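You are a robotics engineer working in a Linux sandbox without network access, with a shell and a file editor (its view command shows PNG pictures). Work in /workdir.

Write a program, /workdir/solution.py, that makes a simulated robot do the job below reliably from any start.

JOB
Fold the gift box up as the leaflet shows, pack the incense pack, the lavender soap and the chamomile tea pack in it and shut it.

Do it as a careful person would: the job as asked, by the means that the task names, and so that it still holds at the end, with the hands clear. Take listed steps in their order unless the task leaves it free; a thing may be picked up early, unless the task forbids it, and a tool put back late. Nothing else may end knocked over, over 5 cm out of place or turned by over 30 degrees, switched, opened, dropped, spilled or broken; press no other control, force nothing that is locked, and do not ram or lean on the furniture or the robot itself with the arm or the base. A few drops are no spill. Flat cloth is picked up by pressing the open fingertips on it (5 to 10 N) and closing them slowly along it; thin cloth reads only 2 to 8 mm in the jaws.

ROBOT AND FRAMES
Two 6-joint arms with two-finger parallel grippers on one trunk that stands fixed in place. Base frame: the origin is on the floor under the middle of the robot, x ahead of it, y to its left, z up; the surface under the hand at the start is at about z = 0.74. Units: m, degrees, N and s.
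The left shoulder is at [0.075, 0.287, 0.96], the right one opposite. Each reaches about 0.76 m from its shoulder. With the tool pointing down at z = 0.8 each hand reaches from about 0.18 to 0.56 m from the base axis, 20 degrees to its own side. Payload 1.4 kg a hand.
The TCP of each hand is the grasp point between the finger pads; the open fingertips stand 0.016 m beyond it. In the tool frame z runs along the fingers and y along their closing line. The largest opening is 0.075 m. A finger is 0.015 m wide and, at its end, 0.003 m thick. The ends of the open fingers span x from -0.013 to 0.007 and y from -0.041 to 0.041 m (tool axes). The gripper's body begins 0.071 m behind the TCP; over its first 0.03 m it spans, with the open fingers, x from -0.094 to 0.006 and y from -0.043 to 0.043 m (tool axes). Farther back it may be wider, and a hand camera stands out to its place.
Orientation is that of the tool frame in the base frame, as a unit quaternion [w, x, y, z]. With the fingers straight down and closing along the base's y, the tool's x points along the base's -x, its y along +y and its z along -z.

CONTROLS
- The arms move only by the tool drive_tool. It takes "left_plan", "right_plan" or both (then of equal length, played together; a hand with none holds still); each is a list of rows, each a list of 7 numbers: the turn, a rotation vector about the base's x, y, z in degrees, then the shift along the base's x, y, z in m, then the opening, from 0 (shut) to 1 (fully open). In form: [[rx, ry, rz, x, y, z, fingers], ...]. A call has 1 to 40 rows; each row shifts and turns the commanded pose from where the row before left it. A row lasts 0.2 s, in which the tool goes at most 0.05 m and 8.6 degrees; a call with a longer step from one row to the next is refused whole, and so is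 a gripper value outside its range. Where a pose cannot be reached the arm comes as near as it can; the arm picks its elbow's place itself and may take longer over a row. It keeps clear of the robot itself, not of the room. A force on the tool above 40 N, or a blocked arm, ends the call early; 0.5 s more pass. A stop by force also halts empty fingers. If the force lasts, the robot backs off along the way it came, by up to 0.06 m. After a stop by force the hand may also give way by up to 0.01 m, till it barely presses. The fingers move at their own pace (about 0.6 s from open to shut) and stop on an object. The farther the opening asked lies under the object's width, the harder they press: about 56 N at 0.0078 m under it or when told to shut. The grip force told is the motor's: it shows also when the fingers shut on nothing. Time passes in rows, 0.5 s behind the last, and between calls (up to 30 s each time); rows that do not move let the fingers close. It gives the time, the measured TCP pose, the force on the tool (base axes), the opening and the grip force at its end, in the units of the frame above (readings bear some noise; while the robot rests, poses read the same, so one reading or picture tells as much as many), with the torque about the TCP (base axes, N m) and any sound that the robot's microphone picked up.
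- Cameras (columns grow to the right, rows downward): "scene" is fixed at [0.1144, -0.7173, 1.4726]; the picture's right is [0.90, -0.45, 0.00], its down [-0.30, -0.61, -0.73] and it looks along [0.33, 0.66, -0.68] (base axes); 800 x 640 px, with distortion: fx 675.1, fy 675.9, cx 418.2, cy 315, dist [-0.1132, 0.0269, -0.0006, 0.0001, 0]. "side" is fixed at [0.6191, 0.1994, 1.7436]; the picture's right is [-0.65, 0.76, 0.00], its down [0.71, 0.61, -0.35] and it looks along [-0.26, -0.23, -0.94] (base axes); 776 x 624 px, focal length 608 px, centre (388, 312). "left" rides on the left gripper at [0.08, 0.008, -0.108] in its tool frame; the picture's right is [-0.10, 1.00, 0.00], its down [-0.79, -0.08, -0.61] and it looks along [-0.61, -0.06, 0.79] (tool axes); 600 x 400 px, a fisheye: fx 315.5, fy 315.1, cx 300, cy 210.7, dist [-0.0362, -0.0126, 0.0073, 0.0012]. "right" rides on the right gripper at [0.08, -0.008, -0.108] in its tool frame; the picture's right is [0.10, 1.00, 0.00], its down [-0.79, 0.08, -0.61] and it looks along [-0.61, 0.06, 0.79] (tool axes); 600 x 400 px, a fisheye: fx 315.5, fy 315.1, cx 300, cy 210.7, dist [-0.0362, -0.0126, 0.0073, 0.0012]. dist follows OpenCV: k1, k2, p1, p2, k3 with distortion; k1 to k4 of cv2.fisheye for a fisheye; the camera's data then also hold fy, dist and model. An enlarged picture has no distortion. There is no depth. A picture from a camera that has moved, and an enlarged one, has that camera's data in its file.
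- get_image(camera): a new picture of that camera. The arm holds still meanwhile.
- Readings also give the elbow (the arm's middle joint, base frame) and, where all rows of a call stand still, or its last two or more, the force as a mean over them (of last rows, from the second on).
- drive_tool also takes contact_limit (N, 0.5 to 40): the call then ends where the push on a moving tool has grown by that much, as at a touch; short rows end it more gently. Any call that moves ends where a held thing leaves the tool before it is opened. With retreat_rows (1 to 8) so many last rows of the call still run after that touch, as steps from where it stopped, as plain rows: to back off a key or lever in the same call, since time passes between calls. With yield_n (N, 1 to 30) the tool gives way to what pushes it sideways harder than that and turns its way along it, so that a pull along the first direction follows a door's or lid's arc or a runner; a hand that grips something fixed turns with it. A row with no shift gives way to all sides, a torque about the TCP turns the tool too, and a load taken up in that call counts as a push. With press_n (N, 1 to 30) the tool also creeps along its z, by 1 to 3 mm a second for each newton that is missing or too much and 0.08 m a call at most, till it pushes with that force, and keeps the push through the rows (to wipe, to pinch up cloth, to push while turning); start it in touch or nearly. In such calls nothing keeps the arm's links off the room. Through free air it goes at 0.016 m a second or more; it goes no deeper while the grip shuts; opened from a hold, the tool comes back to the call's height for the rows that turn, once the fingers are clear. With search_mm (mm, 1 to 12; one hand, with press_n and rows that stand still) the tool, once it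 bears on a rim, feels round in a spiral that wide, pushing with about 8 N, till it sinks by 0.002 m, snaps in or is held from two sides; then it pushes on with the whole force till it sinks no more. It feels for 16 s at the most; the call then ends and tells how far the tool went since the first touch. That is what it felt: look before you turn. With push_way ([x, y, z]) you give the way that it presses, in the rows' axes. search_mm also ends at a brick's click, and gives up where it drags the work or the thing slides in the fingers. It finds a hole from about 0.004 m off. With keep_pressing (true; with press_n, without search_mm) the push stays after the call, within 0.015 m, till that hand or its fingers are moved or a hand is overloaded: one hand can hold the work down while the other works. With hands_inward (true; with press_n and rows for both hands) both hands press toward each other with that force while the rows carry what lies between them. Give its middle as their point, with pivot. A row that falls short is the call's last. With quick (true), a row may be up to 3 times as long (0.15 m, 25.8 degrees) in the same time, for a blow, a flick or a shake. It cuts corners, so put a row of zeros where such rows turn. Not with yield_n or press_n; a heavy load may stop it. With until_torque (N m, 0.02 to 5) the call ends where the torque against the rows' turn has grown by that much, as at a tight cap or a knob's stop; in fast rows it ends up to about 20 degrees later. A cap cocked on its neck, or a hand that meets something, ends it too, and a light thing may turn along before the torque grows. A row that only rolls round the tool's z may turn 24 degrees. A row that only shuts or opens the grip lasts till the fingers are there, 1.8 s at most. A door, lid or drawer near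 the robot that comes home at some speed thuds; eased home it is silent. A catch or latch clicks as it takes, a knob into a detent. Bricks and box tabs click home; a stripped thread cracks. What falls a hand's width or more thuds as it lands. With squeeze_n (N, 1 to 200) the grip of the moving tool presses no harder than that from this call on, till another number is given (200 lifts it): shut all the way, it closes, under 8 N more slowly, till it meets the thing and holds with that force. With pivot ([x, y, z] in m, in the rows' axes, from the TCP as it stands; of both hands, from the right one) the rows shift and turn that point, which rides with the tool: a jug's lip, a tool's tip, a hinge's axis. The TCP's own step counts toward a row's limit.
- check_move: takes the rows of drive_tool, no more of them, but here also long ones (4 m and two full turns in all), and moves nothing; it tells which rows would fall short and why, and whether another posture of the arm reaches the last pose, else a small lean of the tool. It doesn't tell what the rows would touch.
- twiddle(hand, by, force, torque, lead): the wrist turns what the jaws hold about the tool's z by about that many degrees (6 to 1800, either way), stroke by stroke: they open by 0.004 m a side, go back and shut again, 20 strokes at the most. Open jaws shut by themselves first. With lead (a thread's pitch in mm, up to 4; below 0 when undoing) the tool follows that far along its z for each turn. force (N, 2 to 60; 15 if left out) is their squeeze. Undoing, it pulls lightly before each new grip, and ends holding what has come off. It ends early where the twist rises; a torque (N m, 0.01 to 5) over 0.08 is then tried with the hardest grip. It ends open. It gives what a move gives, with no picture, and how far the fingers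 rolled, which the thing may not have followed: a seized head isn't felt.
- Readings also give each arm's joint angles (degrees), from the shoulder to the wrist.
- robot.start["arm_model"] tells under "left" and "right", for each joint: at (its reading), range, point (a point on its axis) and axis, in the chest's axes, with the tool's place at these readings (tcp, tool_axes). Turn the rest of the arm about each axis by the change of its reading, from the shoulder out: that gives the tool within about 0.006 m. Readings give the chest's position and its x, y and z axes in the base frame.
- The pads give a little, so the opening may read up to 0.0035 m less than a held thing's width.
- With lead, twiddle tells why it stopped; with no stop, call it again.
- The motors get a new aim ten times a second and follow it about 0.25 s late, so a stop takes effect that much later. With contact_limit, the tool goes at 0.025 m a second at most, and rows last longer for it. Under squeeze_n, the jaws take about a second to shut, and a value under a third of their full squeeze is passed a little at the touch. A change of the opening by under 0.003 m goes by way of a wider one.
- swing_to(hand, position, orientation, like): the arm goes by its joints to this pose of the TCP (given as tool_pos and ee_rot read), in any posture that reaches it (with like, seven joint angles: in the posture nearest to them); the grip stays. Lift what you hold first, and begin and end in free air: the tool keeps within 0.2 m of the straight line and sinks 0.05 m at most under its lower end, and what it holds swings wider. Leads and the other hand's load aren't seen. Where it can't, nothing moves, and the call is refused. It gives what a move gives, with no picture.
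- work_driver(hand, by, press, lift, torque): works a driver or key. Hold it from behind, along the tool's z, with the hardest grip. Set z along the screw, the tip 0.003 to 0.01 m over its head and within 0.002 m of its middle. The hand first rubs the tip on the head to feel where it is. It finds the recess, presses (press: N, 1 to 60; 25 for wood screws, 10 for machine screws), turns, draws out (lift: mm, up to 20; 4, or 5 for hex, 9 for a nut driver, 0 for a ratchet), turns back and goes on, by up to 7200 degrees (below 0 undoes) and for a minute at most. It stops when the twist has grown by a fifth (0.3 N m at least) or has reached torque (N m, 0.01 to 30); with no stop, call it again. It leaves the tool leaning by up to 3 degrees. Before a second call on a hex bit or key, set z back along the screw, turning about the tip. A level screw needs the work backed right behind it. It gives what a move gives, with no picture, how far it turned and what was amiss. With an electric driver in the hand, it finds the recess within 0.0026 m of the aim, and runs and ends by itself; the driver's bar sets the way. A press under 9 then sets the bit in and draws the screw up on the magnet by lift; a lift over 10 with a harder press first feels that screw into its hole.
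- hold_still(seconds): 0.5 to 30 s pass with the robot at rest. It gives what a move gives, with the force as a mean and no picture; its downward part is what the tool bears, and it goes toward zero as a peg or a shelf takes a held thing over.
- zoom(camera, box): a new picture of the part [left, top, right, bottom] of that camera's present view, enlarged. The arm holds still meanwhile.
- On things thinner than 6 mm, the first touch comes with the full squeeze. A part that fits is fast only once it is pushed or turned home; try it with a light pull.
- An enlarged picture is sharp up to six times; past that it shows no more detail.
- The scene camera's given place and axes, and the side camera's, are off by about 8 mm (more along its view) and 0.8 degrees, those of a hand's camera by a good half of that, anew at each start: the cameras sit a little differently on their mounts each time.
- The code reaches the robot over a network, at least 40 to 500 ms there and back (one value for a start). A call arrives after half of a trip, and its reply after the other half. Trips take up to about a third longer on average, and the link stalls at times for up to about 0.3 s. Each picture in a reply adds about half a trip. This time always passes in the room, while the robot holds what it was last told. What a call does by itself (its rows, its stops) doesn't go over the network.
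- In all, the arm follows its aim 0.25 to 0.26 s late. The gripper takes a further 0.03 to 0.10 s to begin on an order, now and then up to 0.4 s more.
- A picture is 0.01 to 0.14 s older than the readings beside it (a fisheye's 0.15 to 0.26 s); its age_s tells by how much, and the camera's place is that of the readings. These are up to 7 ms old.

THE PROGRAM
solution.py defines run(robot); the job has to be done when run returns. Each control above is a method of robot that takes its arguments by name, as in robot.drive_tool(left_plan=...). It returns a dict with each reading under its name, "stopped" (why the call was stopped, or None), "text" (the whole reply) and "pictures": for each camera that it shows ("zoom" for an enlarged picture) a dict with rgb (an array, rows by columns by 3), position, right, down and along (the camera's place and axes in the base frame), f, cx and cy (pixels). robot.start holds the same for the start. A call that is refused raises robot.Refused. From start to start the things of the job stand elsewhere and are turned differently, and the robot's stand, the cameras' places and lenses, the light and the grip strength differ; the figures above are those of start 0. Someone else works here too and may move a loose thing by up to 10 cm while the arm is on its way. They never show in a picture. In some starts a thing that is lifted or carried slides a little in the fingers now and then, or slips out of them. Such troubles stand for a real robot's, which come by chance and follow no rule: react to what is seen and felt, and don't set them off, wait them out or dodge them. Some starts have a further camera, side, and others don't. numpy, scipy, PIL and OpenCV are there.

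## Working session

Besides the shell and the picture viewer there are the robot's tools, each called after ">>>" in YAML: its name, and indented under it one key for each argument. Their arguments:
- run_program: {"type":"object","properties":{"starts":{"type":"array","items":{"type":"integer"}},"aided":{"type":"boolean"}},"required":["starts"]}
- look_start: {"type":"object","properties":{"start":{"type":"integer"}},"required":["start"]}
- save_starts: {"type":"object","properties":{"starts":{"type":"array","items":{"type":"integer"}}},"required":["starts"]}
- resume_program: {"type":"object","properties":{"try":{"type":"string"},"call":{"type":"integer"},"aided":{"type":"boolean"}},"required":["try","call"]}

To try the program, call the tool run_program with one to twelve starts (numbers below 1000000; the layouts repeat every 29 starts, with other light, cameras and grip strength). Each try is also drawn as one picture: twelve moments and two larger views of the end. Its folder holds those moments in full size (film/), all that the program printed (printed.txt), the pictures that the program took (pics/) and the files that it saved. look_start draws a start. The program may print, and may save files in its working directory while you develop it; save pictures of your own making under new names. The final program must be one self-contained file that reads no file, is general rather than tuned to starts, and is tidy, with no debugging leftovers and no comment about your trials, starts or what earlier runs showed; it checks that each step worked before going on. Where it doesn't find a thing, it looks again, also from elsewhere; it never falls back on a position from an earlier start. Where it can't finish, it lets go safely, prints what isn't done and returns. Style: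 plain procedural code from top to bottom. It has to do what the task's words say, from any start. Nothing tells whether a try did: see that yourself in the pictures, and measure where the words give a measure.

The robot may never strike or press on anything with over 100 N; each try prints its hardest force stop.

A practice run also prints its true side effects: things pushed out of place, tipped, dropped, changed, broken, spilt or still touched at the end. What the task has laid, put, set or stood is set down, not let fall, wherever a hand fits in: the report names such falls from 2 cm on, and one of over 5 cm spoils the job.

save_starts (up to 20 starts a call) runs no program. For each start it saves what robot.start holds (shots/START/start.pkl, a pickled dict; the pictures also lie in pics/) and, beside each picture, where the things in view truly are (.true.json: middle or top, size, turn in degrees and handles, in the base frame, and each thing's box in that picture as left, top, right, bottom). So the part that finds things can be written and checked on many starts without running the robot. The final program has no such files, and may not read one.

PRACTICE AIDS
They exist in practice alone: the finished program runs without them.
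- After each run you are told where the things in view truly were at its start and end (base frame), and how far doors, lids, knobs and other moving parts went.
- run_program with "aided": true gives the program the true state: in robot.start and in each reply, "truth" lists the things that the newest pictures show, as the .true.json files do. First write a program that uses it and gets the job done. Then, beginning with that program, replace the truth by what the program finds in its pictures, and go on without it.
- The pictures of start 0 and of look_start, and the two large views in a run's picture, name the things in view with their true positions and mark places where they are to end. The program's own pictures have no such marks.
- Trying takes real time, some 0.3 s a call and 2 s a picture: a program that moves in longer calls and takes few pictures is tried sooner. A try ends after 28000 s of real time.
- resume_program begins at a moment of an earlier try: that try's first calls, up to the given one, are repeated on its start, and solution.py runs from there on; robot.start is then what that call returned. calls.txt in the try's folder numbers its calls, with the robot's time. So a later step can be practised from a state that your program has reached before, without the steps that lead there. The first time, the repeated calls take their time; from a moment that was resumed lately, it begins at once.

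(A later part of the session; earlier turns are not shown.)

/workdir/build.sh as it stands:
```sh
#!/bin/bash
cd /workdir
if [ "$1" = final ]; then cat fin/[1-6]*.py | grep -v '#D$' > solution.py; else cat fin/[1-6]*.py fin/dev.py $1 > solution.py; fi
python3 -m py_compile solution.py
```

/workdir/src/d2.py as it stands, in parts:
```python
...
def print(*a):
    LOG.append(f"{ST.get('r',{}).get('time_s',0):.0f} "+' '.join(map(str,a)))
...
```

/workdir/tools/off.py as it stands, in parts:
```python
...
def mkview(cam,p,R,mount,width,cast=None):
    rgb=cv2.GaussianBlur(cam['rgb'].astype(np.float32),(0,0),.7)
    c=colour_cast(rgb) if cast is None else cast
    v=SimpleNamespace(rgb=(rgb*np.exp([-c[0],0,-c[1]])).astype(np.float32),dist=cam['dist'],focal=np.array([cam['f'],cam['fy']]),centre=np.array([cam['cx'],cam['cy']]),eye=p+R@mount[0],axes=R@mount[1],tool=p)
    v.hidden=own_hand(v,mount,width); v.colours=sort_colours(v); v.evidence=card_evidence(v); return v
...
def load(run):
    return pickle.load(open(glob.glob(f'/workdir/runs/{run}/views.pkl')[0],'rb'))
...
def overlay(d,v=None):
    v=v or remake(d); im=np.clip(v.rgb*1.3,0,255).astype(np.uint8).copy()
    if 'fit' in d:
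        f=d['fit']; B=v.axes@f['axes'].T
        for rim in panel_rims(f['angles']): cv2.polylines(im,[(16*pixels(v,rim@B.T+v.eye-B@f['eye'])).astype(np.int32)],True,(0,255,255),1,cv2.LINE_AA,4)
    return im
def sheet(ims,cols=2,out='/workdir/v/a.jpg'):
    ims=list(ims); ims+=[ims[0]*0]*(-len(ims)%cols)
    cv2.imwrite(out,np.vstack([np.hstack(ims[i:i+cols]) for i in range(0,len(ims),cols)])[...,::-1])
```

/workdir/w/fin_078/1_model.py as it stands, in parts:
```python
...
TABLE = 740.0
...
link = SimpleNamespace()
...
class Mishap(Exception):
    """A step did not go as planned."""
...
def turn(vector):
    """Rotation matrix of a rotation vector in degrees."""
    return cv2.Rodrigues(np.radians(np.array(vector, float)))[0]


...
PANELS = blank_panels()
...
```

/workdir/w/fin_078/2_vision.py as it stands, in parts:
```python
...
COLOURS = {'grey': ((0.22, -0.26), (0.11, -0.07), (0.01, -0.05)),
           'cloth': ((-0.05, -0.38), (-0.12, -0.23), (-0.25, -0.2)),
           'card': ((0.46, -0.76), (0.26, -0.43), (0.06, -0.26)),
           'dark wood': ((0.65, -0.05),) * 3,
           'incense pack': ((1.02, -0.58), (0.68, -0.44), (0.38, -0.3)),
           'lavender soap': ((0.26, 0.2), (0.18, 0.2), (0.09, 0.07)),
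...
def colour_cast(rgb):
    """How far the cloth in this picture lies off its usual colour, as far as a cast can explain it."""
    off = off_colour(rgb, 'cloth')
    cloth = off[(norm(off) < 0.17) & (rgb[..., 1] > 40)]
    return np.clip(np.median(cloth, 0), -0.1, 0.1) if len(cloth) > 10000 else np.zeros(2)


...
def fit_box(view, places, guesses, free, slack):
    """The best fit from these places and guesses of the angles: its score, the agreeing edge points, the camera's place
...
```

```bash
cd /workdir; cat fin/2_vision.py
```

```text
# ---------------------------------------------------------------- reading pictures

# log(red / green) and log(blue / green), in deep shadow, in fair light and overexposed: at these levels of green
LEVELS = (30, 100, 250)
COLOURS = {'grey': ((0.22, -0.26), (0.11, -0.07), (0.01, -0.05)),
           'cloth': ((-0.05, -0.38), (-0.12, -0.23), (-0.25, -0.2)),
           'card': ((0.46, -0.76), (0.26, -0.43), (0.06, -0.26)),
           'dark wood': ((0.65, -0.05),) * 3,
           'incense pack': ((1.02, -0.58), (0.68, -0.44), (0.38, -0.3)),
           'lavender soap': ((0.26, 0.2), (0.18, 0.2), (0.09, 0.07)),
           'chamomile tea pack': ((0.35, -1.7), (0.24, -1.35), (0, -0.62))}


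def project(view, P):
    """Pixels of points given in the fisheye camera's own axes."""
    r = np.hypot(P[..., 0], P[..., 1]) + 1e-9
    t = np.arctan2(r, P[..., 2])
    k = np.polyval([*view.dist[::-1], 1], np.minimum(t * t, 2)) * t / r
    return k[..., None] * P[..., :2] * view.focal + view.centre


def pixels(view, P):
    """Pixels of points in the base frame."""
    return project(view, (P - view.eye) @ view.axes)


def sample(image, uv):
    uv = uv.astype(np.float32)
    return cv2.remap(image, uv[..., 0], uv[..., 1], cv2.INTER_LINEAR, borderMode=cv2.BORDER_REPLICATE)


def cover(shape, outlines):
    """A mask of the convex hulls of these sets of pixels."""
    mask = np.zeros(shape[:2], np.uint8)
    for uv in outlines:
        cv2.fillConvexPoly(mask, cv2.convexHull((16 * uv).astype(np.int32)), 1, shift=4)
    return mask


def own_hand(view, mount, width):
    """The pixels that the camera's own hand hides."""
    finger = ([(6.5, 0, 16), (-5.5, 0, 16), (6.5, 3, 16), (6.5, 7, -11), (-34, 0, -11), (-34, 7, -11)],
              [(6.5, 0, -11), (6.5, 7, -11), (-34, 0, -11), (-58, 0, -33), (6.5, 16, -33), (6.5, 0, -33)],
              [(6.5, 0, -33), (6.5, 16, -33), (-58, 0, -33), (-98, 0, -45), (6.5, 26, -58), (-98, 26, -58), (6.5, 0, -76)])
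    parts = [np.array(part) * [1, s, 1] + s * width / 2 * Y for part in finger for s in (1, -1)]
    parts.append(np.array([(x, y, z) for x in (6, -94) for y in (-62, -30, 0, 30, 62) for z in (-60, -90)]))
    mask = cover(view.rgb.shape, [project(view, (part - mount[0]) @ mount[1]) for part in parts])
    mask[[0, -1]] = mask[:, [0, -1]] = 1
    return cv2.dilate(mask, np.ones((9, 9), np.uint8))


def off_colour(rgb, name):
    """How far each pixel lies off this colour, as it looks at the pixel's brightness."""
    usual = np.array([np.interp(np.arange(256), LEVELS, ratio) for ratio in zip(*COLOURS[name])], np.float32).T
    return np.log((rgb[..., ::2] + 4) / (rgb[..., 1:2] + 4)) - usual[rgb[..., 1].astype(np.uint8)]


def colour_cast(rgb):
    """How far the cloth in this picture lies off its usual colour, as far as a cast can explain it."""
    off = off_colour(rgb, 'cloth')
    cloth = off[(norm(off) < 0.17) & (rgb[..., 1] > 40)]
    return np.clip(np.median(cloth, 0), -0.1, 0.1) if len(cloth) > 10000 else np.zeros(2)


def sort_colours(view):
    """For each colour a mask of the pixels that are nearest to it. The soap's white label counts as soap."""
    rgb = cv2.GaussianBlur(view.rgb, (0, 0), 0.7)
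    nearest = np.argmin([norm(off_colour(rgb, name)) for name in COLOURS], 0).astype(np.uint8)
    nearest[rgb.max(2) < 22] = 0
    kinds = list(COLOURS)
    soap = kinds.index('lavender soap')
    nearest[(nearest == soap) & (rgb[..., 2] < 55)] = 0
    nearest[view.hidden > 0] = 0
    rims = cv2.morphologyEx(np.uint8(nearest == soap), cv2.MORPH_CLOSE, np.ones((3, 3), np.uint8))
    for rim in cv2.findContours(rims, cv2.RETR_EXTERNAL, cv2.CHAIN_APPROX_SIMPLE)[0]:
        cv2.fillConvexPoly(nearest, cv2.convexHull(rim), soap)
    return {name: np.float32((nearest == k) & (view.hidden == 0)) for k, name in enumerate(kinds)}


def climb(score, start, steps):
    """The local maximum of the score, and its place."""
    simplex = np.vstack([np.zeros(len(steps)), np.eye(len(steps))])
    result = minimize(lambda x: -score(start + x * steps), simplex[0], method='Nelder-Mead',
                      options=dict(initial_simplex=simplex, xatol=0.04, fatol=np.inf))
    return -result.fun, start + result.x * steps


def calibrate_mount(view, mount, width):
    """The camera's true place and axes on the tool, from where the open fingertips show against card."""
    corners = np.array([(-20, 0, 2.6), (-5.5, 0, 16), (6.5, 0, 16), (6.5, 2.3, 16), (6.5, 6.0, -5)])
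    rim = np.vstack([np.linspace(a, b, n, endpoint=False) for a, b, n in zip(corners, corners[1:], (14, 12, 4, 24))])
    place, axes = mount
    tint = view.rgb[..., 0] - view.rgb[..., 2]
    steps = np.arange(-20, 20.1, 0.25)
    shifts = np.stack(np.meshgrid(steps, steps), -1).reshape(-1, 1, 2)
    tips, seen = [], []
    for s in (1, -1):
        P = rim * [1, s, 1] + s * (width / 2 + 0.7) * Y
        uv = project(view, (P - place) @ axes)
        out = unit(np.gradient(uv, axis=0))[:, ::-1] * [s, -s]
        contrast = (sample(tint, uv + shifts + out) - sample(tint, uv + shifts - out)).mean(1)
        link.note('contrast', contrast.max().round(1), shifts[contrast.argmax(), 0])  #D
        check(contrast.max() > 10, 'a fingertip does not show against the card')
        tips.append(P[22:34].mean(0))
        seen.append(project(view, (tips[-1] - place) @ axes) + shifts[contrast.argmax(), 0])

    def misfit(x):
        return np.r_[(project(view, (tips - place - x[:3]) @ turn(x[3:]) @ axes) - seen).ravel() / 0.3, x[:3] / 4, x[3:] / 0.3]
    x = least_squares(misfit, np.zeros(6)).x
    return place + x[:3], turn(-x[3:]) @ axes


# ---------------------------------------------------------------- the box in a picture: roughly, by its silhouette

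RIMS = [points_round(outline, 50) for _, _, _, outline in PANELS.values()]
RIM_PANEL = np.repeat(np.arange(len(RIMS)), [len(rim) for rim in RIMS])


def panel_rims(angles, rims=RIMS):
    return [rim @ R[:, :2].T + t for rim, R, t in zip(rims, *stacked_frames(angles))]


def silhouette(view, rims, origin, axes):
    """The box's mask in the picture, at a quarter of its size."""
    P = (np.vstack(rims) @ axes.T + origin - view.eye) @ view.axes
    uv, ahead = project(view, P) / 4 - 0.375, P[:, 2] > -20
    return cover(view.evidence.shape, [uv[part] for part in (RIM_PANEL == np.arange(len(rims))[:, None]) & ahead if part.any()])


def card_evidence(view):
    masks = view.colours
    evidence = masks['card'] - masks['cloth'] - 0.3 * (masks['grey'] + masks['incense pack'])
    return cv2.resize(evidence, None, fx=0.25, fy=0.25, interpolation=cv2.INTER_AREA)


def overlap(views, rims, origin, axes):
    return sum((view.evidence * silhouette(view, rims, origin, axes)).sum() for view in views)


def likely_places(views, angles, origin, axes, xs, ys, twists):
    """The two places at which the box covers most card, out of these shifts and twists from the given place."""
    rims = panel_rims(angles)
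    places = [(origin + [x, y, 0], axes @ turn(twist * Z)) for x, y, twist in product(xs, ys, twists)]
    return sorted(places, key=lambda place: -overlap(views, rims, *place))[:2]


def fit_silhouette(views, origin, axes, angles, free, slack):
    """Moves the box, and the creases in `free` (name: expected error), till it covers most card and least cloth.
    slack: the expected error of its place and of its turn. Gives the score and the new origin, axes and angles."""
    sigma = np.array([slack[0], slack[0], slack[1], *free.values()], float)

    def state(x):
        return (origin + [x[0], x[1], 0], axes @ turn(x[2] * Z),
                {**angles, **{name: angles[name] + change for name, change in zip(free, x[3:])}})

    def score(x):
        o, B, a = state(x)
        return overlap(views, panel_rims(a), o, B) - 6 * (x / sigma) @ (x / sigma)
    best, x = climb(score, np.zeros(len(sigma)), sigma)
    return (best, *state(x))


# ---------------------------------------------------------------- the box in a picture: finely, by its edges

def panel_edges():
    """Points along the panels' edges: their panel, whether they lie on a crease, their place, direction and outward normal."""
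    outlines = [np.float32(panel[3]) for panel in PANELS.values()]
    rows = []
    for k, outline in enumerate(outlines):
        for a, b in zip(outline, np.roll(outline, -1, 0)):
            along = unit(b - a)
            out = along[::-1] * [1, -1]
            count = max(1, int(norm(b - a) / 6))
            for point in a + (np.arange(count)[:, None] + 0.5) / count * (b - a):
                crease = any(cv2.pointPolygonTest(other, tuple(point + 0.5 * out), False) > 0 for other in outlines)
                rows.append([k, crease, *point, 0, *along, 0, *out, 0])
    rows = np.array(rows)
    return rows[:, 0].astype(int), rows[:, 1] > 0, rows[:, 2:5], rows[:, 5:8], rows[:, 8:11]


EDGE_PANEL, EDGE_CREASE, EDGE_POINT, EDGE_ALONG, EDGE_OUT = panel_edges()


def carried(R, P):
    return np.einsum('nij,nj->ni', R, P)


def panels_on_rays(Rs, ts, eye, P):
    """Whether another panel lies in front of each edge point P, and whether one lies behind it, seen from the eye."""
    before, behind = np.zeros((2, len(P)), bool)
    for k, (R, t, panel) in enumerate(zip(Rs, ts, PANELS.values())):
        a, b = (eye - t) @ R, (P - t) @ R
        corners = np.array(panel[3])
        sides = np.roll(corners, -1, 0) - corners
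        for level in (-CARD / 2, CARD / 2):
            f = (a[2] - level) / (a[2] - b[:, 2] + 1e-9)
            d = (a + f[:, None] * (b - a))[:, None, :2] - corners
            hit = (sides[:, 0] * d[..., 1] - sides[:, 1] * d[..., 0] >= 0).all(1) & (EDGE_PANEL != k) & (f > 0)
            before |= hit & (f < 1)
            behind |= hit & (f >= 1)
    return before, behind


def visible_edges(view, eye, axes, angles):
    """The edge points in view: their panel, place in the flat blank, pixel, outward direction, and if card lies behind.
    A crease counts only where it is part of the box's silhouette."""
    Rs, ts = stacked_frames(angles)
    R, t = Rs[EDGE_PANEL], ts[EDGE_PANEL]
    sight = carried(R.transpose(0, 2, 1), eye - t) - EDGE_POINT
    flat = EDGE_POINT + np.where(EDGE_CREASE, -1, np.sign(sight[:, 2]))[:, None] * Z * CARD / 2
    P = carried(R, flat) + t
    away = unit(np.cross(EDGE_ALONG, sight))
    away = carried(R, away * np.sign((away * EDGE_OUT).sum(1))[:, None])
    uv = project(view, (P - eye) @ axes)
    out = unit(project(view, (P + carried(R, EDGE_ALONG) - eye) @ axes) - uv)[:, ::-1] * [1, -1]
    out *= np.sign(((project(view, (P + away - eye) @ axes) - uv) * out).sum(1))[:, None]
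    hidden = panels_on_rays(Rs, ts, eye, P - 0.7 * away)[0]
    crowded = np.logical_or(*panels_on_rays(Rs, ts, eye, P + 1.2 * away))
    keep = ~np.where(EDGE_CREASE, crowded, hidden) & ((P - eye) @ axes[:, 2] > 20) & (uv > 4).all(1) & (uv < np.array(view.rgb.shape[1::-1]) - 5).all(1)
    return EDGE_PANEL[keep], flat[keep], uv[keep], out[keep], crowded[keep]


def find_edges(view, uv, out, reach):
    """How far along `out` the picture shows card ending, and how plainly."""
    steps = np.arange(-reach - 3, reach + 3.1, 0.5)
    line = uv[:, None] + steps[:, None] * out[:, None]
    red, green, _ = np.moveaxis(sample(view.rgb, line), 2, 0)
    brown = (red - green) / (red + green + 25) / 0.13
    dark = 0.6 - red[:, 9:-3] / (red[:, :-12] + 1)
    plain = np.clip(np.minimum(brown[:, :-12] - 0.2, np.maximum(-brown[:, 12:] - 0.1, dark)) * 4, 0, 1)
    slope = ((red - green)[:, 5:-7] - (red - green)[:, 7:-5]) / (red[:, :-12] + 20)
    score = slope * plain * (sample(view.hidden, line)[:, 6:-6] == 0) * np.exp(-0.5 * (steps[6:-6] / reach) ** 2)
    k = np.clip(score.argmax(1), 1, score.shape[1] - 2)
    a, b, c = (slope[np.arange(len(k)), k + j] for j in (-1, 0, 1))
    fine = np.clip((a - c) / (2 * (a - 2 * b + c) - 1e-9), -1, 1)
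    return steps[6:-6][k] + fine / 2, np.clip(score.max(1) / 0.04, 0, 1)


def fit_edges(view, origin, axes, angles, free, slack, start):
    """Fits the camera's pose in the box frame, and the creases in `free`, to the card's edges in the picture, beginning
    at `start` (origin, axes, angles). Gives the number of edge points that agree, the camera's place and axes, the angles."""
    eye, pivot = axes.T @ (view.eye - origin), axes.T @ (view.tool - origin)
    sigma = np.array([slack[0], slack[0], 3, 2, 2, slack[1], *free.values()], float)
    x = np.r_[start[1].T @ (view.tool - start[0]) - pivot, turn_of(start[1].T @ axes),
              [start[2][name] - angles[name] for name in free]]

    def state(x):
        R = turn(x[3:6])
        return (R @ (eye - pivot) + pivot + x[:3], R @ axes.T @ view.axes,
                {**angles, **{name: angles[name] + change for name, change in zip(free, x[6:])}})

    def misfit(x):
        e, A, a = state(x)
        Rs, ts = stacked_frames(a)
        return (project(view, (carried(Rs[panel], flat) + ts[panel] - e) @ A) * out).sum(1) - goal
    for reach in (16, 10, 5, 3):
        panel, flat, uv, out, crowded = visible_edges(view, *state(x))
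        if len(panel) < 10:
            return (0, *state(x))
        offset, weight = find_edges(view, uv, out, reach)
        weight *= ~crowded | (reach < 6)
        goal = (uv * out).sum(1) + offset
        J = np.array([misfit(x + d) - misfit(x - d) for d in np.eye(len(x)) * 0.05]).T / 0.1
        for scale in np.geomspace(reach, max(reach / 8, 0.5), 6):
            r = misfit(x)
            w = weight / (1 + (r / scale) ** 2) ** 2 / (2 + scale ** 2)
            x = x - np.linalg.solve(J.T @ (J * w[:, None]) + np.diag(sigma ** -2), J.T @ (w * r) + x / sigma ** 2)
    return (int(((weight > 0.5) & (abs(misfit(x)) < 1.2)).sum()), *state(x))


def fit_box(view, places, guesses, free, slack):
    """The best fit from these places and guesses of the angles: its score, the agreeing edge points, the camera's place
    and axes in the box frame, the angles, and the share of the box's silhouette that the picture shows to be cloth."""
    starts = [(places[0], guesses[0], (*places[0], guesses[0]))]
    starts += [(place, guess, fit_silhouette([view], *place, guess, free, slack)[1:]) for place, guess in product(places, guesses)]
    fits = []
    for place, guess, start in starts:
        count, eye, A, angles = fit_edges(view, *place, guess, free, slack, start)
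        B = view.axes @ A.T
        inside = view.evidence[silhouette(view, panel_rims(angles), view.eye - B @ eye, B) > 0]
        bare = (inside < -0.9).sum() / max((abs(inside) > 0.9).sum(), 1)
        fits.append(SimpleNamespace(score=count + inside.sum() / 15, count=count, eye=eye, axes=A, angles=angles, bare=bare))
    return max(fits, key=lambda fit: fit.score)


# ---------------------------------------------------------------- the things to pack in a picture

def fit_item(view, name, centre, yaw, give):
    """Fits the thing's silhouette to its colour; its height may change by about `give`."""
    masks, size = view.colours, np.array(ITEMS[name])
    evidence = masks[name] - masks['cloth'] - 0.6 * masks['card']

    def outline(x, size):
        return cover(evidence.shape, [pixels(view, cuboid(size, x[:3], x[3]))])

    def score(x):
        return float(np.vdot(evidence, outline(x, size))) / area - 0.004 * ((x[2] - centre[2]) / give) ** 2
    area = max(outline(np.r_[centre, yaw], size).sum(), 1)
    x = climb(score, np.r_[centre, yaw], np.array([12, 12, give, 25]))[1]
    inside = outline(x, size) > 0
    ring = (outline(x, size + [40, 40, 10]) > 0) & ~inside
    free = (masks['cloth'] + masks['card'] - 4 * masks[name])[ring].sum() / max(ring.sum(), 1)
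    quality = max(evidence[inside].sum(), 0) / max(inside.sum(), 300) * max(free, 0) ** 2
    return SimpleNamespace(centre=x[:3], yaw=x[3], quality=quality)


def spot_item(view, name, give=0.1):
    """The likeliest place of the thing in this picture, or None."""
    blobs = cv2.morphologyEx(view.colours[name].astype(np.uint8), cv2.MORPH_CLOSE, np.ones((7, 7), np.uint8))
    _, _, stats, middles = cv2.connectedComponentsWithStats(blobs)
    grid = np.mgrid[130:800:5, -750:750:5, TABLE + 10:TABLE + 11].reshape(3, -1).T
    uv = pixels(view, grid)
    fits = []
    for k in np.argsort(-stats[1:, 4])[:6] + 1:
        miss = norm(uv - middles[k])
        if stats[k, 4] > 40 and miss.min() < 10:
            fits += [fit_item(view, name, grid[miss.argmin()], yaw, give) for yaw in (0, 60, 120)]
    return max((fit for fit in fits if fit.quality > 0.08), key=lambda fit: fit.quality, default=None)
```

```bash
cd /workdir/runs/078_start28; ls pics | grep png | tr '\n' ' ' | cut -c1-2500; echo; sed -n 195,300p calls.txt | cut -c1-110 | awk '{printf "%s | ", $0} END {print ""}' | cut -c1-5000
```

```text
000_left.png 000_right.png 000_scene.png 000_side.png 003_left.png 006_right.png 010_left.png 012_right.png 017_left.png 020_left.png 024_left.png 028_left.png 030_left.png 035_right.png 039_right.png 042_right.png 046_right.png 048_right.png 053_left.png 056_right.png 060_left.png 062_right.png 067_right.png 070_right.png 087_right.png 092_left.png 096_left.png 111_left.png 116_left.png 120_left.png 134_left.png 139_left.png 142_right.png 151_left.png 155_right.png 164_left.png 170_right.png 176_right.png 187_right.png 197_left.png 206_left.png 223_left.png 229_right.png 232_right.png 240_right.png 250_left.png 262_left.png 264_right.png 268_left.png 270_right.png 274_right.png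 279_left.png 282_left.png 285_right.png 294_left.png 297_right.png 306_left.png 311_right.png 315_right.png 325_right.png 332_left.png 341_left.png 343_right.png 346_left.png 348_right.png 353_right.png 357_left.png 360_left.png 365_right.png 371_right.png 380_right.png 389_left.png 398_left.png 400_right.png 403_left.png 405_right.png 410_right.png 414_left.png 417_left.png 422_right.png 426_right.png 437_right.png 445_left.png 455_left.png 457_right.png 460_left.png 462_right.png 466_right.png 470_left.png 474_left.png 477_right.png 485_left.png 490_right.png 496_right.png 505_right.png 514_left.png 523_left.png 525_right.png 528_left.png 530_right.png 534_right.png 538_left.png 541_left.png 547_right.png 552_right.png 561_right.png 570_left.png 

195 326.8 s drive_tool | 196 328.0 s hold_still | 197 328.2 s get_image | 198 329.6 s drive_tool | 199 331.1 s drive_tool | 200 332.6 s drive_tool | 201 333.7 s drive_tool | 202 334.8 s drive_tool | 203 335.9 s drive_tool | 204 337.0 s hold_still | 205 337.3 s get_image | 206 338.7 s drive_tool | 207 339.8 s drive_tool | 208 340.9 s drive_tool | 209 342.4 s drive_tool | 210 344.3 s drive_tool | 211 348.2 s drive_tool | 212 350.7 s drive_tool | 213 351.9 s hold_still | 214 352.1 s get_image | 215 353.9 s drive_tool | 216 355.8 s drive_tool | 217 360.8 s drive_tool | 218 361.9 s drive_tool | 219 362.8 s drive_tool | 220 363.6 s drive_tool | 221 364.6 s drive_tool | 222 369.9 s drive_tool | 223 372.8 s drive_tool | 224 374.0 s hold_still | 225 374.2 s get_image | 226 375.5 s hold_still | 227 375.7 s get_image | 228 379.4 s drive_tool | 229 380.6 s hold_still | 230 380.8 s get_image | 231 382.2 s hold_still | 232 382.4 s get_image | 233 384.3 s drive_tool | 234 389.6 s drive_tool | 235 390.8 s hold_still | 236 391.0 s get_image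 | 237 395.1 s drive_tool | 238 399.7 s drive_tool | 239 400.9 s hold_still | 240 401.0 s get_image | 241 406.3 s drive_tool | 242 407.4 s hold_still | 243 407.6 s get_image | 244 411.7 s drive_tool | 245 412.9 s hold_still | 246 413.1 s get_image | 247 417.9 s drive_tool | 248 419.4 s drive_tool | 249 421.1 s drive_tool | 250 422.6 s drive_tool | 251 424.9 s drive_tool | 252 427.8 s drive_tool | 253 429.0 s hold_still | 254 429.2 s get_image | 255 434.4 s drive_tool | 256 435.5 s hold_still | 257 435.7 s get_image | 258 438.3 s drive_tool | 259 439.8 s drive_tool | 260 441.6 s drive_tool | 261 443.1 s drive_tool | 262 445.4 s drive_tool | 263 447.2 s drive_tool | 264 448.4 s hold_still | 265 448.6 s get_image | 266 451.7 s drive_tool | 267 455.4 s drive_tool | 268 457.8 s drive_tool | 269 458.9 s hold_still | 270 459.1 s get_image | 271 460.5 s drive_tool | 272 461.7 s drive_tool | 273 462.9 s hold_still | 274 463.0 s get_image | 275 464.6 s drive_tool | 276 465.6 s drive_tool | 277 466.8 s drive_tool | 278 468.5 s drive_tool | 279 470.0 s drive_tool | 280 471.3 s drive_tool | 281 472.4 s drive_tool | 282 473.6 s hold_still | 283 473.8 s get_image | 284 475.2 s drive_tool | 285 476.9 s drive_tool | 286 478.8 s drive_tool | 287 481.5 s drive_tool | 288 484.0 s drive_tool | 289 485.2 s hold_still | 290 485.4 s get_image | 291 487.3 s drive_tool | 292 489.2 s drive_tool | 293 494.5 s drive_tool | 294 496.4 s drive_tool | 295 501.7 s drive_tool | 296 504.6 s drive_tool | 297 505.8 s hold_still | 298 506.0 s get_image | 299 507.4 s hold_still | 300 507.6 s get_image | 
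```

```bash
cd /workdir/runs/078_start28; python3 - <<'EOF'
from PIL import Image, ImageDraw
names=['250_left','332_left','389_left','445_left','514_left','570_left']
W=Image.new('RGB',(1800,800))
for i,n in enumerate(names):
    im=Image.open(f'pics/{n}.png').convert('RGB'); ImageDraw.Draw(im).text((5,5),n,fill='yellow'); W.paste(im,(600*(i%3),400*(i//3)))
W.save('/workdir/v/a.jpg',quality=90)
EOF
cat pics/250_left.json | head -c 900
```

```text
{"position": [0.2538, 0.0945, 0.8572], "right": [0.9382, 0.0368, 0.3442], "down": [-0.3292, -0.2119, 0.9202], "along": [0.1067, -0.9766, -0.1867], "f": 315.5, "cx": 300.0, "cy": 210.7, "fy": 315.1, "dist": [-0.0362, -0.0126, 0.0073, 0.0012], "model": "fisheye", "age_s": 0.178}
```

View /workdir/v/a.jpg

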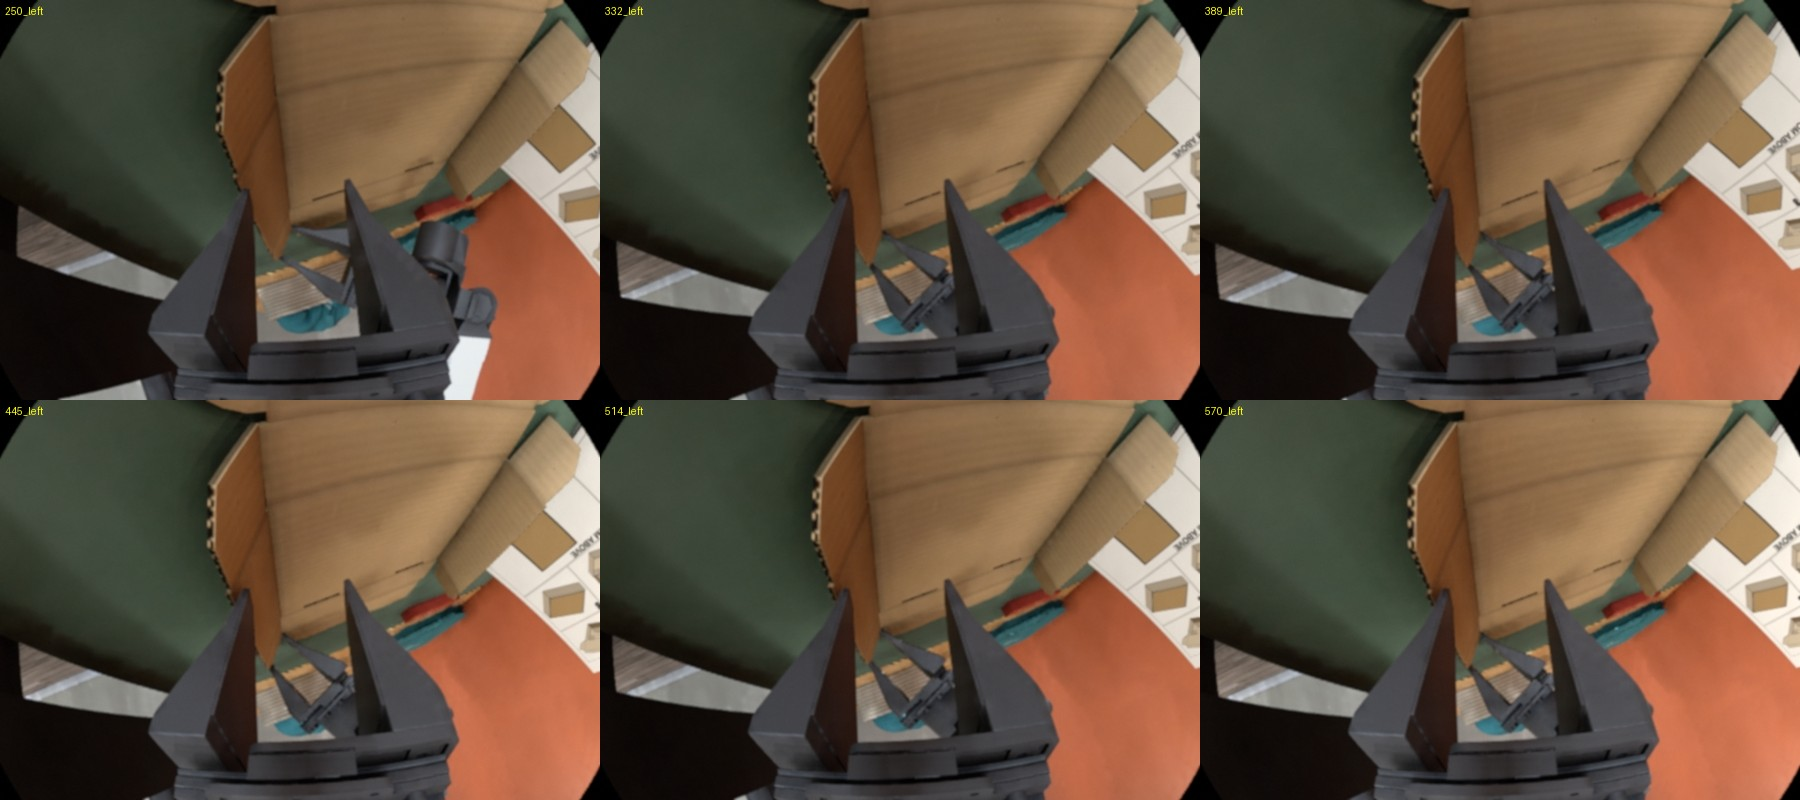

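```bash
cd /workdir; grep -h "look#" runs/076_*/log.txt runs/075_*/log.txt runs/074_*/log.txt 2>/dev/null | awk '{n=substr($4,2)+0; if (n<45) print}' | sed -E 's/ d .* lag [-0-9,]+//' | cut -c1-110 | sort -k4,4 | head -70; cat tools/V; ls tools
```

```text
265 look#35 l n24 b0.00 side+68(63) est 351,-85,14 true 346,-85,14
527 look#69 r n31 b0.02 est 337,-87,15 true 337,-89,15
387 look#49 l n32 b0.04 side-76(71) est 367,-86,-4 true 384,-100,354
286 look#37 l n33 b0.02 side+68(63) est 362,-79,15 true 352,-84,16
316 look#37 l n33 b0.00 side+67(67) est 354,-81,16 true 352,-84,16
475 look#56 l n33 b0.18 side-75(73) est 364,-101,-1 true 386,-100,1
543 look#71 r n34 b0.01 est 319,-99,17 true 337,-89,15
450 look#60 r n35 b0.01 est 323,-101,17 true 341,-91,15
348 look#48 r n36 b0.12 est 346,-92,16 true 343,-92,16
360 look#49 r n36 b0.12 est 346,-92,16 true 343,-92,16
532 look#70 r n36 b0.01 est 319,-99,17 true 337,-89,15
339 look#47 r n37 b0.12 est 346,-92,16 true 343,-92,16
461 look#61 r n37 b0.01 est 323,-101,17 true 341,-91,15
510 look#59 l n37 b0.02 side-76(72) est 369,-88,-4 true 391,-91,-3
327 look#46 r n38 b0.11 est 346,-92,16 true 343,-92,16
487 look#57 l n38 b0.17 side-75(71) est 369,-96,-3 true 388,-94,-1
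356 look#45 l n39 b0.04 side+68(66) est 350,-89,15 true 349,-83,16
371 look#49 l n39 b0.03 side-76(73) est 370,-85,-4 true 390,-89,-4
383 look#48 l n39 b0.06 side+68(67) est 344,-95,15 true 351,-87,16
413 look#44 l n39 b0.01 side-77(73) est 369,-95,-4 true 378,-94,-3
392 look#43 l n40 b0.00 side+68(65) est 367,-82,17 true 355,-88,19
445 look#59 r n40 b0.01 est 340,-90,15 true 341,-91,15
286 look#40 l n41 b0.00 side+68(67) est 350,-89,15 true 339,-91,16
353 look#42 l n41 b0.02 side-75(73) est 379,-94,-4 true 397,-95,-4
392 look#43 l n42 b0.00 side-77(72) est 369,-97,-4 true 386,-102,-5
469 look#56 l n42 b0.18 side-75(73) est 362,-93,-5 true 379,-94,-3
346 look#41 l n43 b0.04 side-76(74) est 364,-86,-3 true 377,-99,-4
384 look#45 l n43 b0.03 side-76(73) est 365,-88,-2 true 385,-92,-2
479 look#55 l n43 b0.00 side-76(71) est 367,-81,-6 true 386,-79,-3
656 look#73 l n43 b0.01 side-77(72) est 374,-86,-3 true 392,-86,-3
294 look#38 l n44 b0.00 side+68(64) est 361,-76,16 true 357,-77,17
299 look#40 l n44 b0.03 side-76(74) est 368,-90,-4 true 392,-95,-5
322 look#45 r n44 b0.09 est 343,-91,15 true 343,-92,16
376 look#44 l n44 b0.03 side-76(73) est 367,-91,-3 true 380,-94,-3
#!/usr/bin/env python3
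# tools/V RUN idx... : overlay sheet of logged views -> v/a.jpg
exec(open('/workdir/tools/off.py').read())
ims=[]
for a in sys.argv[1:]:
    if '_' in a: L=load(a)
    else: ims.append(overlay(L[int(a)]))
sheet(ims,2 if len(ims)<5 else 3)
L
S
T
V
col.py
dr.sh
dry.py
dry2.py
ed.py
geo.py
grip.py
lay.py
mont.py
off.py
ofs.sh
opt.py
opt2.py
plot.py
reach.py
rect17.py
refit.py
scan.py
top.py
v.sh
```

```bash
cd /workdir; cat tools/off.py; grep -h "look#.* l n.*side+.*side-" runs/07[456]_*/log.txt | sed -E 's/ lag [-0-9,]+//' | cut -c1-120 | sort -t n -k2,2n | awk '{print}' | head -60; cat > w/x_sides.py <<'EOF'

_co=carry_out
def carry_out(title,*a):
    if title.startswith('fold the ears'): return False
    return _co(title,*a)
EOF
```

```text
# offline helpers: load model+vision, make views from saved pictures
import pickle,json,glob,time,sys
import os; FIN=os.environ.get('FIN','/workdir/fin'); exec(open(FIN+'/1_model.py').read()); exec(open(FIN+'/2_vision.py').read())
link.note=lambda *a:None
np.set_printoptions(precision=1,suppress=True,linewidth=200)
def mkview(cam,p,R,mount,width,cast=None):
    rgb=cv2.GaussianBlur(cam['rgb'].astype(np.float32),(0,0),.7)
    c=colour_cast(rgb) if cast is None else cast
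    v=SimpleNamespace(rgb=(rgb*np.exp([-c[0],0,-c[1]])).astype(np.float32),dist=cam['dist'],focal=np.array([cam['f'],cam['fy']]),centre=np.array([cam['cx'],cam['cy']]),eye=p+R@mount[0],axes=R@mount[1],tool=p)
    v.hidden=own_hand(v,mount,width); v.colours=sort_colours(v); v.evidence=card_evidence(v); return v
def startview(st,h):
    cam=st['pictures'][h]; w,x,y,z=st[h+'_ee_rot']; R=Rotation.from_quat([x,y,z,w]).as_matrix(); p=np.array(st[h+'_tool_pos'])*1000
    A=Rotation.from_matrix(np.array([cam['right'],cam['down'],cam['along']]).T).as_matrix()
    return mkview(cam,p,R,(R.T@(np.array(cam['position'])*1000-p),R.T@A),75)
def load(run):
    return pickle.load(open(glob.glob(f'/workdir/runs/{run}/views.pkl')[0],'rb'))
def remake(d,gain=1):
    v=SimpleNamespace(**d["view"]); v.rgb=np.minimum(v.rgb.astype(np.float32)*gain+.5,255)
    v.hidden=own_hand(v,d['mount'],d['width']); v.colours=sort_colours(v); v.evidence=card_evidence(v); return v
def overlay(d,v=None):
    v=v or remake(d); im=np.clip(v.rgb*1.3,0,255).astype(np.uint8).copy()
    if 'fit' in d:
        f=d['fit']; B=v.axes@f['axes'].T
        for rim in panel_rims(f['angles']): cv2.polylines(im,[(16*pixels(v,rim@B.T+v.eye-B@f['eye'])).astype(np.int32)],True,(0,255,255),1,cv2.LINE_AA,4)
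    return im
def sheet(ims,cols=2,out='/workdir/v/a.jpg'):
    ims=list(ims); ims+=[ims[0]*0]*(-len(ims)%cols)
    cv2.imwrite(out,np.vstack([np.hstack(ims[i:i+cols]) for i in range(0,len(ims),cols)])[...,::-1])
321 look#38 l n53 b0.00 d -17,-9,0 t -1,0,3 side+85(89) side-52(48) est 385,-94,-6 true 399,-100,-9
463 look#55 l n62 b0.06 d -6,7,-1 t 1,-1,0 side+88(89) side-52(54) est 376,-94,-5 true 385,-91,-4
501 look#57 l n63 b0.03 d -3,-1,0 t -1,0,0 side+88(89) side-81(85) est 381,-105,11 true 387,-93,12
330 look#40 l n65 b0.03 d 3,-1,-1 t 0,-1,0 side+89(85) side-83(87) est 381,-105,11 true 366,-102,11
270 look#37 l n66 b0.03 d 0,6,-1 t 1,0,1 side+85(88) side-51(48) est 384,-89,-2 true 390,-90,-3
657 look#54 l n68 b0.00 d -5,-7,3 t -1,3,0 side+83(89) side-86(88) rear+-21(-24) est 376,-102,12 true 386,-88,13
277 look#37 l n69 b0.03 d -3,15,-1 t 0,0,1 side+86(90) side-48(47) est 389,-90,-3 true 396,-90,-4
334 look#36 l n69 b0.00 d -3,1,-1 t 0,0,2 side+82(86) side-49(49) est 378,-89,-1 true 382,-93,-1
350 look#48 l n70 b0.03 d -15,-5,-1 t 0,2,1 side+85(88) side-50(49) est 380,-94,-5 true 394,-98,-8
509 look#47 l n70 b0.00 d -5,-7,2 t -1,2,-1 side+87(89) side-84(88) rear+-23(-25) est 378,-104,11 true 390,-92,13
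288 look#39 l n71 b0.03 d -14,-9,-1 t -1,-1,2 side+87(88) side-50(48) est 383,-92,-4 true 396,-95,-7
469 look#55 l n72 b0.03 d -4,-1,-2 t 0,0,2 side+87(87) side-47(52) est 381,-101,-1 true 389,-94,0
600 look#60 l n75 b0.00 d -8,-8,3 t -2,3,0 side+85(90) side-83(86) rear+-20(-22) est 380,-104,11 true 393,-81,13
642 look#60 l n77 b0.00 d -6,-1,2 t 0,2,-2 side+84(88) side-86(89) rear+-16(-17) est 379,-111,11 true 392,-105,13
496 look#58 l n78 b0.01 d -2,3,-2 t 0,0,1 side+85(88) side-47(48) est 385,-89,-4 true 390,-88,-3
288 look#38 l n79 b0.02 d -3,1,2 t -4,1,-1 side+89(85) side-47(49) est 374,-96,-5 true 371,-92,-5
368 look#44 l n79 b0.03 d -2,11,-2 t 0,0,1 side+88(90) side-47(48) est 392,-92,-3 true 396,-92,-3
426 look#44 l n79 b0.02 d -4,1,1 t 0,0,0 side+86(88) side-81(87) est 381,-105,11 true 381,-109,11
511 look#56 l n79 b0.01 d 3,6,-1 t -1,0,0 side+85(86) side-85(88) est 381,-105,11 true 385,-101,13
587 look#49 l n79 b0.00 d -7,-10,3 t -1,3,-1 side+85(90) side-85(89) rear+-23(-26) est 379,-107,11 true 392,-91,12
401 look#50 l n80 b0.02 d 7,-3,0 t 0,0,0 side+85(89) side-84(88) est 381,-105,11 true 378,-94,12
543 look#60 l n80 b0.02 d 5,0,-1 t 0,0,0 side+84(88) side-84(88) est 381,-105,11 true 379,-101,12
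293 look#36 l n81 b0.03 d -6,18,-1 t 0,0,2 side+86(91) side-50(48) est 388,-87,-4 true 397,-88,-5
553 look#65 l n83 b0.07 d 4,7,-1 t 1,0,0 side+86(89) side-49(51) est 384,-101,-4 true 392,-92,-3
313 look#39 l n86 b0.02 d 1,1,0 t 0,0,0 side+85(88) side-82(87) est 381,-105,11 true 383,-98,12
338 look#37 l n86 b0.02 d -3,1,1 t 0,0,0 side+84(87) side-82(87) est 381,-105,11 true 381,-108,11
380 look#42 l n86 b0.00 d -4,-7,-1 t 0,0,1 side+86(88) side-48(50) est 386,-98,-4 true 387,-96,-4
470 look#42 l n86 b0.01 d -4,1,1 t -1,0,-1 side+88(91) side-83(87) rear+-14(-26) est 377,-101,10 true 387,-95,12
643 look#72 l n86 b0.02 d -1,3,0 t 0,0,3 side+85(88) side-50(48) est 389,-87,-3 true 396,-87,-4
293 look#35 l n88 b0.01 d 4,-8,0 t -2,0,0 side+84(88) side-50(49) est 393,-102,-4 true 389,-94,-3
318 look#39 l n89 b0.03 d 0,-10,1 t 0,0,0 side+86(90) side-82(87) est 381,-105,11 true 380,-87,11
358 look#48 l n89 b0.02 d -1,9,-2 t -1,-1,2 side+85(90) side-47(50) est 387,-87,-4 true 391,-87,-4
364 look#43 l n89 b0.01 d 7,8,-2 t 0,-1,2 side+86(88) side-47(50) est 384,-91,-3 true 383,-91,-3
400 look#43 l n91 b0.02 d 3,-5,-1 t 0,0,-1 side+88(87) side-49(50) est 385,-96,-4 true 382,-91,-3
480 look#56 l n91 b0.06 d -1,2,0 t 1,-1,1 side+85(88) side-48(49) est 385,-97,-3 true 395,-90,-2
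521 look#54 l n93 b0.00 d -3,-3,2 t 0,1,-1 side+83(90) side-86(88) rear+-18(-20) est 374,-104,11 true 383,-97,13
342 look#41 l n94 b0.02 d 1,11,-1 t 1,0,2 side+87(90) side-47(50) est 396,-95,-4 true 402,-94,-5
409 look#45 l n94 b0.02 d 4,0,1 t 0,-1,0 side+86(88) side-83(88) est 381,-105,11 true 382,-91,13
446 look#45 l n94 b0.02 d 0,3,0 t 0,0,0 side+87(87) side-85(88) est 381,-105,11 true 379,-108,11
508 look#57 l n94 b0.02 d 2,8,-3 t 0,-1,-1 side+87(87) side-85(88) est 381,-105,11 true 386,-101,13
384 look#38 l n95 b0.01 d 4,7,0 t 0,0,0 side+82(86) side-85(88) est 381,-105,11 true 379,-108,12
384 look#43 l n95 b0.02 d 3,-2,-1 t -1,0,0 side+87(90) side-83(87) est 381,-105,11 true 384,-88,12
591 look#67 l n95 b0.02 d 2,1,-3 t -1,0,1 side+85(89) side-85(87) est 381,-105,11 true 387,-86,12
539 look#49 l n96 b0.00 d -5,-5,2 t 0,2,-2 side+87(90) side-85(88) rear+-18(-20) est 378,-105,11 true 390,-95,14
429 look#43 l n97 b0.03 d -1,5,0 t 0,-1,0 side+87(89) side-82(87) est 381,-105,11 true 378,-111,10
434 look#43 l n97 b0.00 d -2,5,2 t -1,1,0 side+85(89) side-84(87) rear+-17(-18) est 380,-106,11 true 385,-104,11
440 look#43 l n97 b0.00 d -2,0,1 t -1,1,0 side+87(90) side-84(87) rear+-22(-23) est 379,-96,11 true 383,-91,12
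825 look#78 l n97 b0.00 d -3,-5,2 t 0,2,-1 side+85(88) side-86(89) rear+-15(-14) est 377,-107,12 true 387,-99,14
329 look#41 l n98 b0.01 d 6,3,2 t 0,0,0 side+87(88) side-85(88) est 381,-105,11 true 371,-114,11
366 look#40 l n98 b0.02 d 3,2,0 t 0,0,0 side+86(88) side-84(88) est 381,-105,11 true 373,-115,10
466 look#54 l n99 b0.01 d 6,2,-2 t 0,-1,2 side+85(86) side-47(49) est 384,-83,-6 true 384,-80,-6
516 look#50 l n99 b0.02 d 5,-3,2 t -1,0,-1 side+84(89) side-84(88) est 381,-105,11 true 383,-87,13
376 look#48 l n100 b0.02 d -1,8,-2 t 2,0,0 side+88(87) side-47(49) est 384,-87,-4 true 389,-90,355
541 look#54 l n100 b0.00 d 1,5,1 t -1,2,0 side+87(89) side-82(88) rear+-11(-14) est 382,-103,11 true 383,-105,10
309 look#36 l n101 b0.01 d 3,-4,1 t 0,0,0 side+83(86) side-85(88) est 381,-105,11 true 378,-97,12
338 look#38 l n101 b0.03 d 2,-7,0 t 0,-1,1 side+87(91) side-82(87) est 381,-105,11 true 378,-88,11
366 look#47 l n101 b0.01 d -2,8,-1 t 1,-1,0 side+87(89) side-47(49) est 390,-91,-4 true 396,-91,355
380 look#41 l n101 b0.03 d -3,-5,-1 t 0,0,-1 side+87(89) side-49(50) est 384,-90,-5 true 386,-88,-6
672 look#64 l n101 b0.00 d -4,3,2 t -1,1,-1 side+84(90) side-85(88) rear+-17(-19) est 376,-106,11 true 385,-105,12
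690 look#74 l n101 b0.01 d 5,3,-4 t -1,0,-1 side+84(87) side-86(89) est 381,-105,11 true 384,-96,14
```

```bash
cd /workdir; cat > /tmp/o1.py <<'EOF'
exec(open('/workdir/tools/off.py').read())
from PIL import Image
P='/workdir/runs/078_start28/pics/'
def cam(n):
    c=json.load(open(P+n+'.json')); c['rgb']=np.array(Image.open(P+n+'.png').convert('RGB')); return c
c0=cam('003_left'); cast=colour_cast(cv2.GaussianBlur(c0['rgb'].astype(np.float32),(0,0),.7)); print('cast',cast*100)
A0=np.array([[-0.10,1,0],[-0.79,-0.08,-0.61],[-0.61,-0.06,0.79]]).T; A0=Rotation.from_matrix(A0).as_matrix(); mount=(np.array([80,8,-108.]),A0)
ims=[]
for n in ('250_left','570_left'):
    c=cam(n); A=Rotation.from_matrix(np.array([c['right'],c['down'],c['along']]).T).as_matrix(); R=A@A0.T; p=np.array(c['position'])*1000-R@mount[0]
    T=turn(np.array([4.2,4.4,0.5])); 
    v=mkview(c,p-5*Z,T@R,mount,44,cast)
    ang={**dict.fromkeys(PANELS,0),'side+':87,'side-':50,'ear+':-13,'rear+':-13}
    best=None
    for x,y in product((370,385,400),(-110,-95,-80)):
        f=fit_box(v,[(np.array([x,y,TABLE],float),turn(-3*Z))],[ang],{'side+':2,'side-':6},(10,4))
        print(n,x,y,f.count,round(f.bare,2),round(f.score),{k:round(f.angles[k]) for k in('side+','side-')})
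        if not best or f.score>best.score: best=f
    ims.append(overlay({'fit':vars(best)},v))
    pal=np.array([(128,128,128),(0,160,0),(200,150,60),(80,40,0),(255,0,0),(200,120,255),(255,255,0)])
    ims.append(np.uint8(sum(v.colours[k][...,None]*pal[i] for i,k in enumerate(COLOURS))))
    print(v.rgb[100,100],v.rgb[100,200],v.rgb[100,245],v.rgb[150,350],v.rgb[195,400])
sheet(ims)
EOF
python3 /tmp/o1.py
```

```text
cast [-1.5  8.3]
250_left 370 -110 35 0.0 266 {'side+': 87, 'side-': 49}
250_left 370 -95 22 0.04 239 {'side+': 87, 'side-': 49}
250_left 370 -80 16 0.02 223 {'side+': 87, 'side-': 49}
250_left 385 -110 32 0.0 254 {'side+': 87, 'side-': 48}
250_left 385 -95 33 0.0 252 {'side+': 87, 'side-': 50}
250_left 385 -80 5 0.01 207 {'side+': 87, 'side-': 49}
250_left 400 -110 17 0.0 196 {'side+': 87, 'side-': 50}
250_left 400 -95 31 0.0 228 {'side+': 87, 'side-': 49}
250_left 400 -80 18 0.01 224 {'side+': 87, 'side-': 43}
[59.1 66.7 50. ] [38.1 47.7 31.7] [106.7  63.3  28.7] [136.2 103.6  65.1] [132.5 101.   62.7]
570_left 370 -110 22 0.0 243 {'side+': 87, 'side-': 48}
570_left 370 -95 39 0.01 276 {'side+': 87, 'side-': 49}
570_left 370 -80 18 0.04 235 {'side+': 87, 'side-': 48}
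570_left 385 -110 39 0.01 277 {'side+': 87, 'side-': 47}
570_left 385 -95 33 0.02 266 {'side+': 87, 'side-': 44}
570_left 385 -80 11 0.01 220 {'side+': 87, 'side-': 48}
570_left 400 -110 28 0.0 234 {'side+': 87, 'side-': 50}
570_left 400 -95 16 0.0 192 {'side+': 87, 'side-': 50}
570_left 400 -80 13 0.01 192 {'side+': 87, 'side-': 50}
[72.7 81.5 62. ] [38.1 45.2 29.9] [121.2  72.9  35.2] [167.6 129.   82.7] [147.4 122.3  83.4]
```

View /workdir/v/a.jpg

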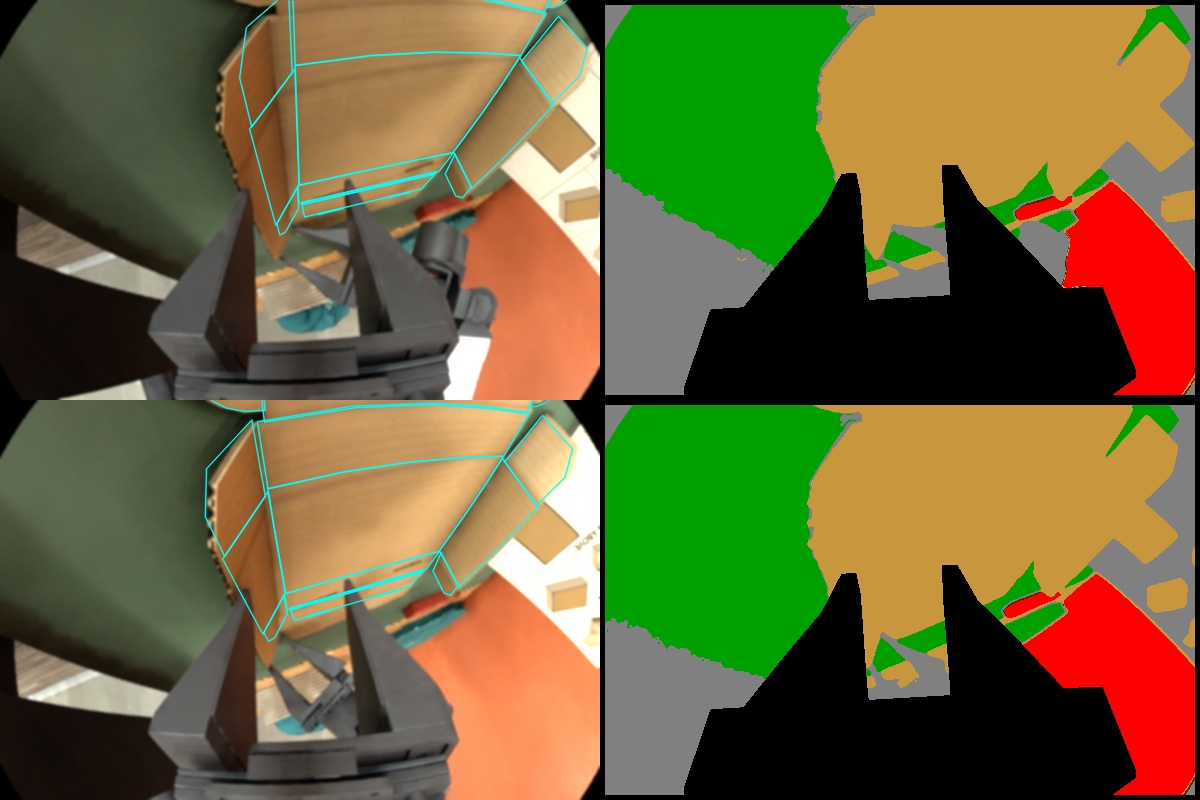

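```bash
cd /workdir; cat > w/x_sides.py <<'EOF'

_co=carry_out
def carry_out(title,*a):
    if title.startswith('fold the ears'): return False
    return _co(title,*a)
_sa=start_afresh
def start_afresh(step):
    if link.attempt>1: raise Mishap('enough')
    _sa(step)
EOF
./build.sh w/x_sides.py
```

```text
(no output)
```

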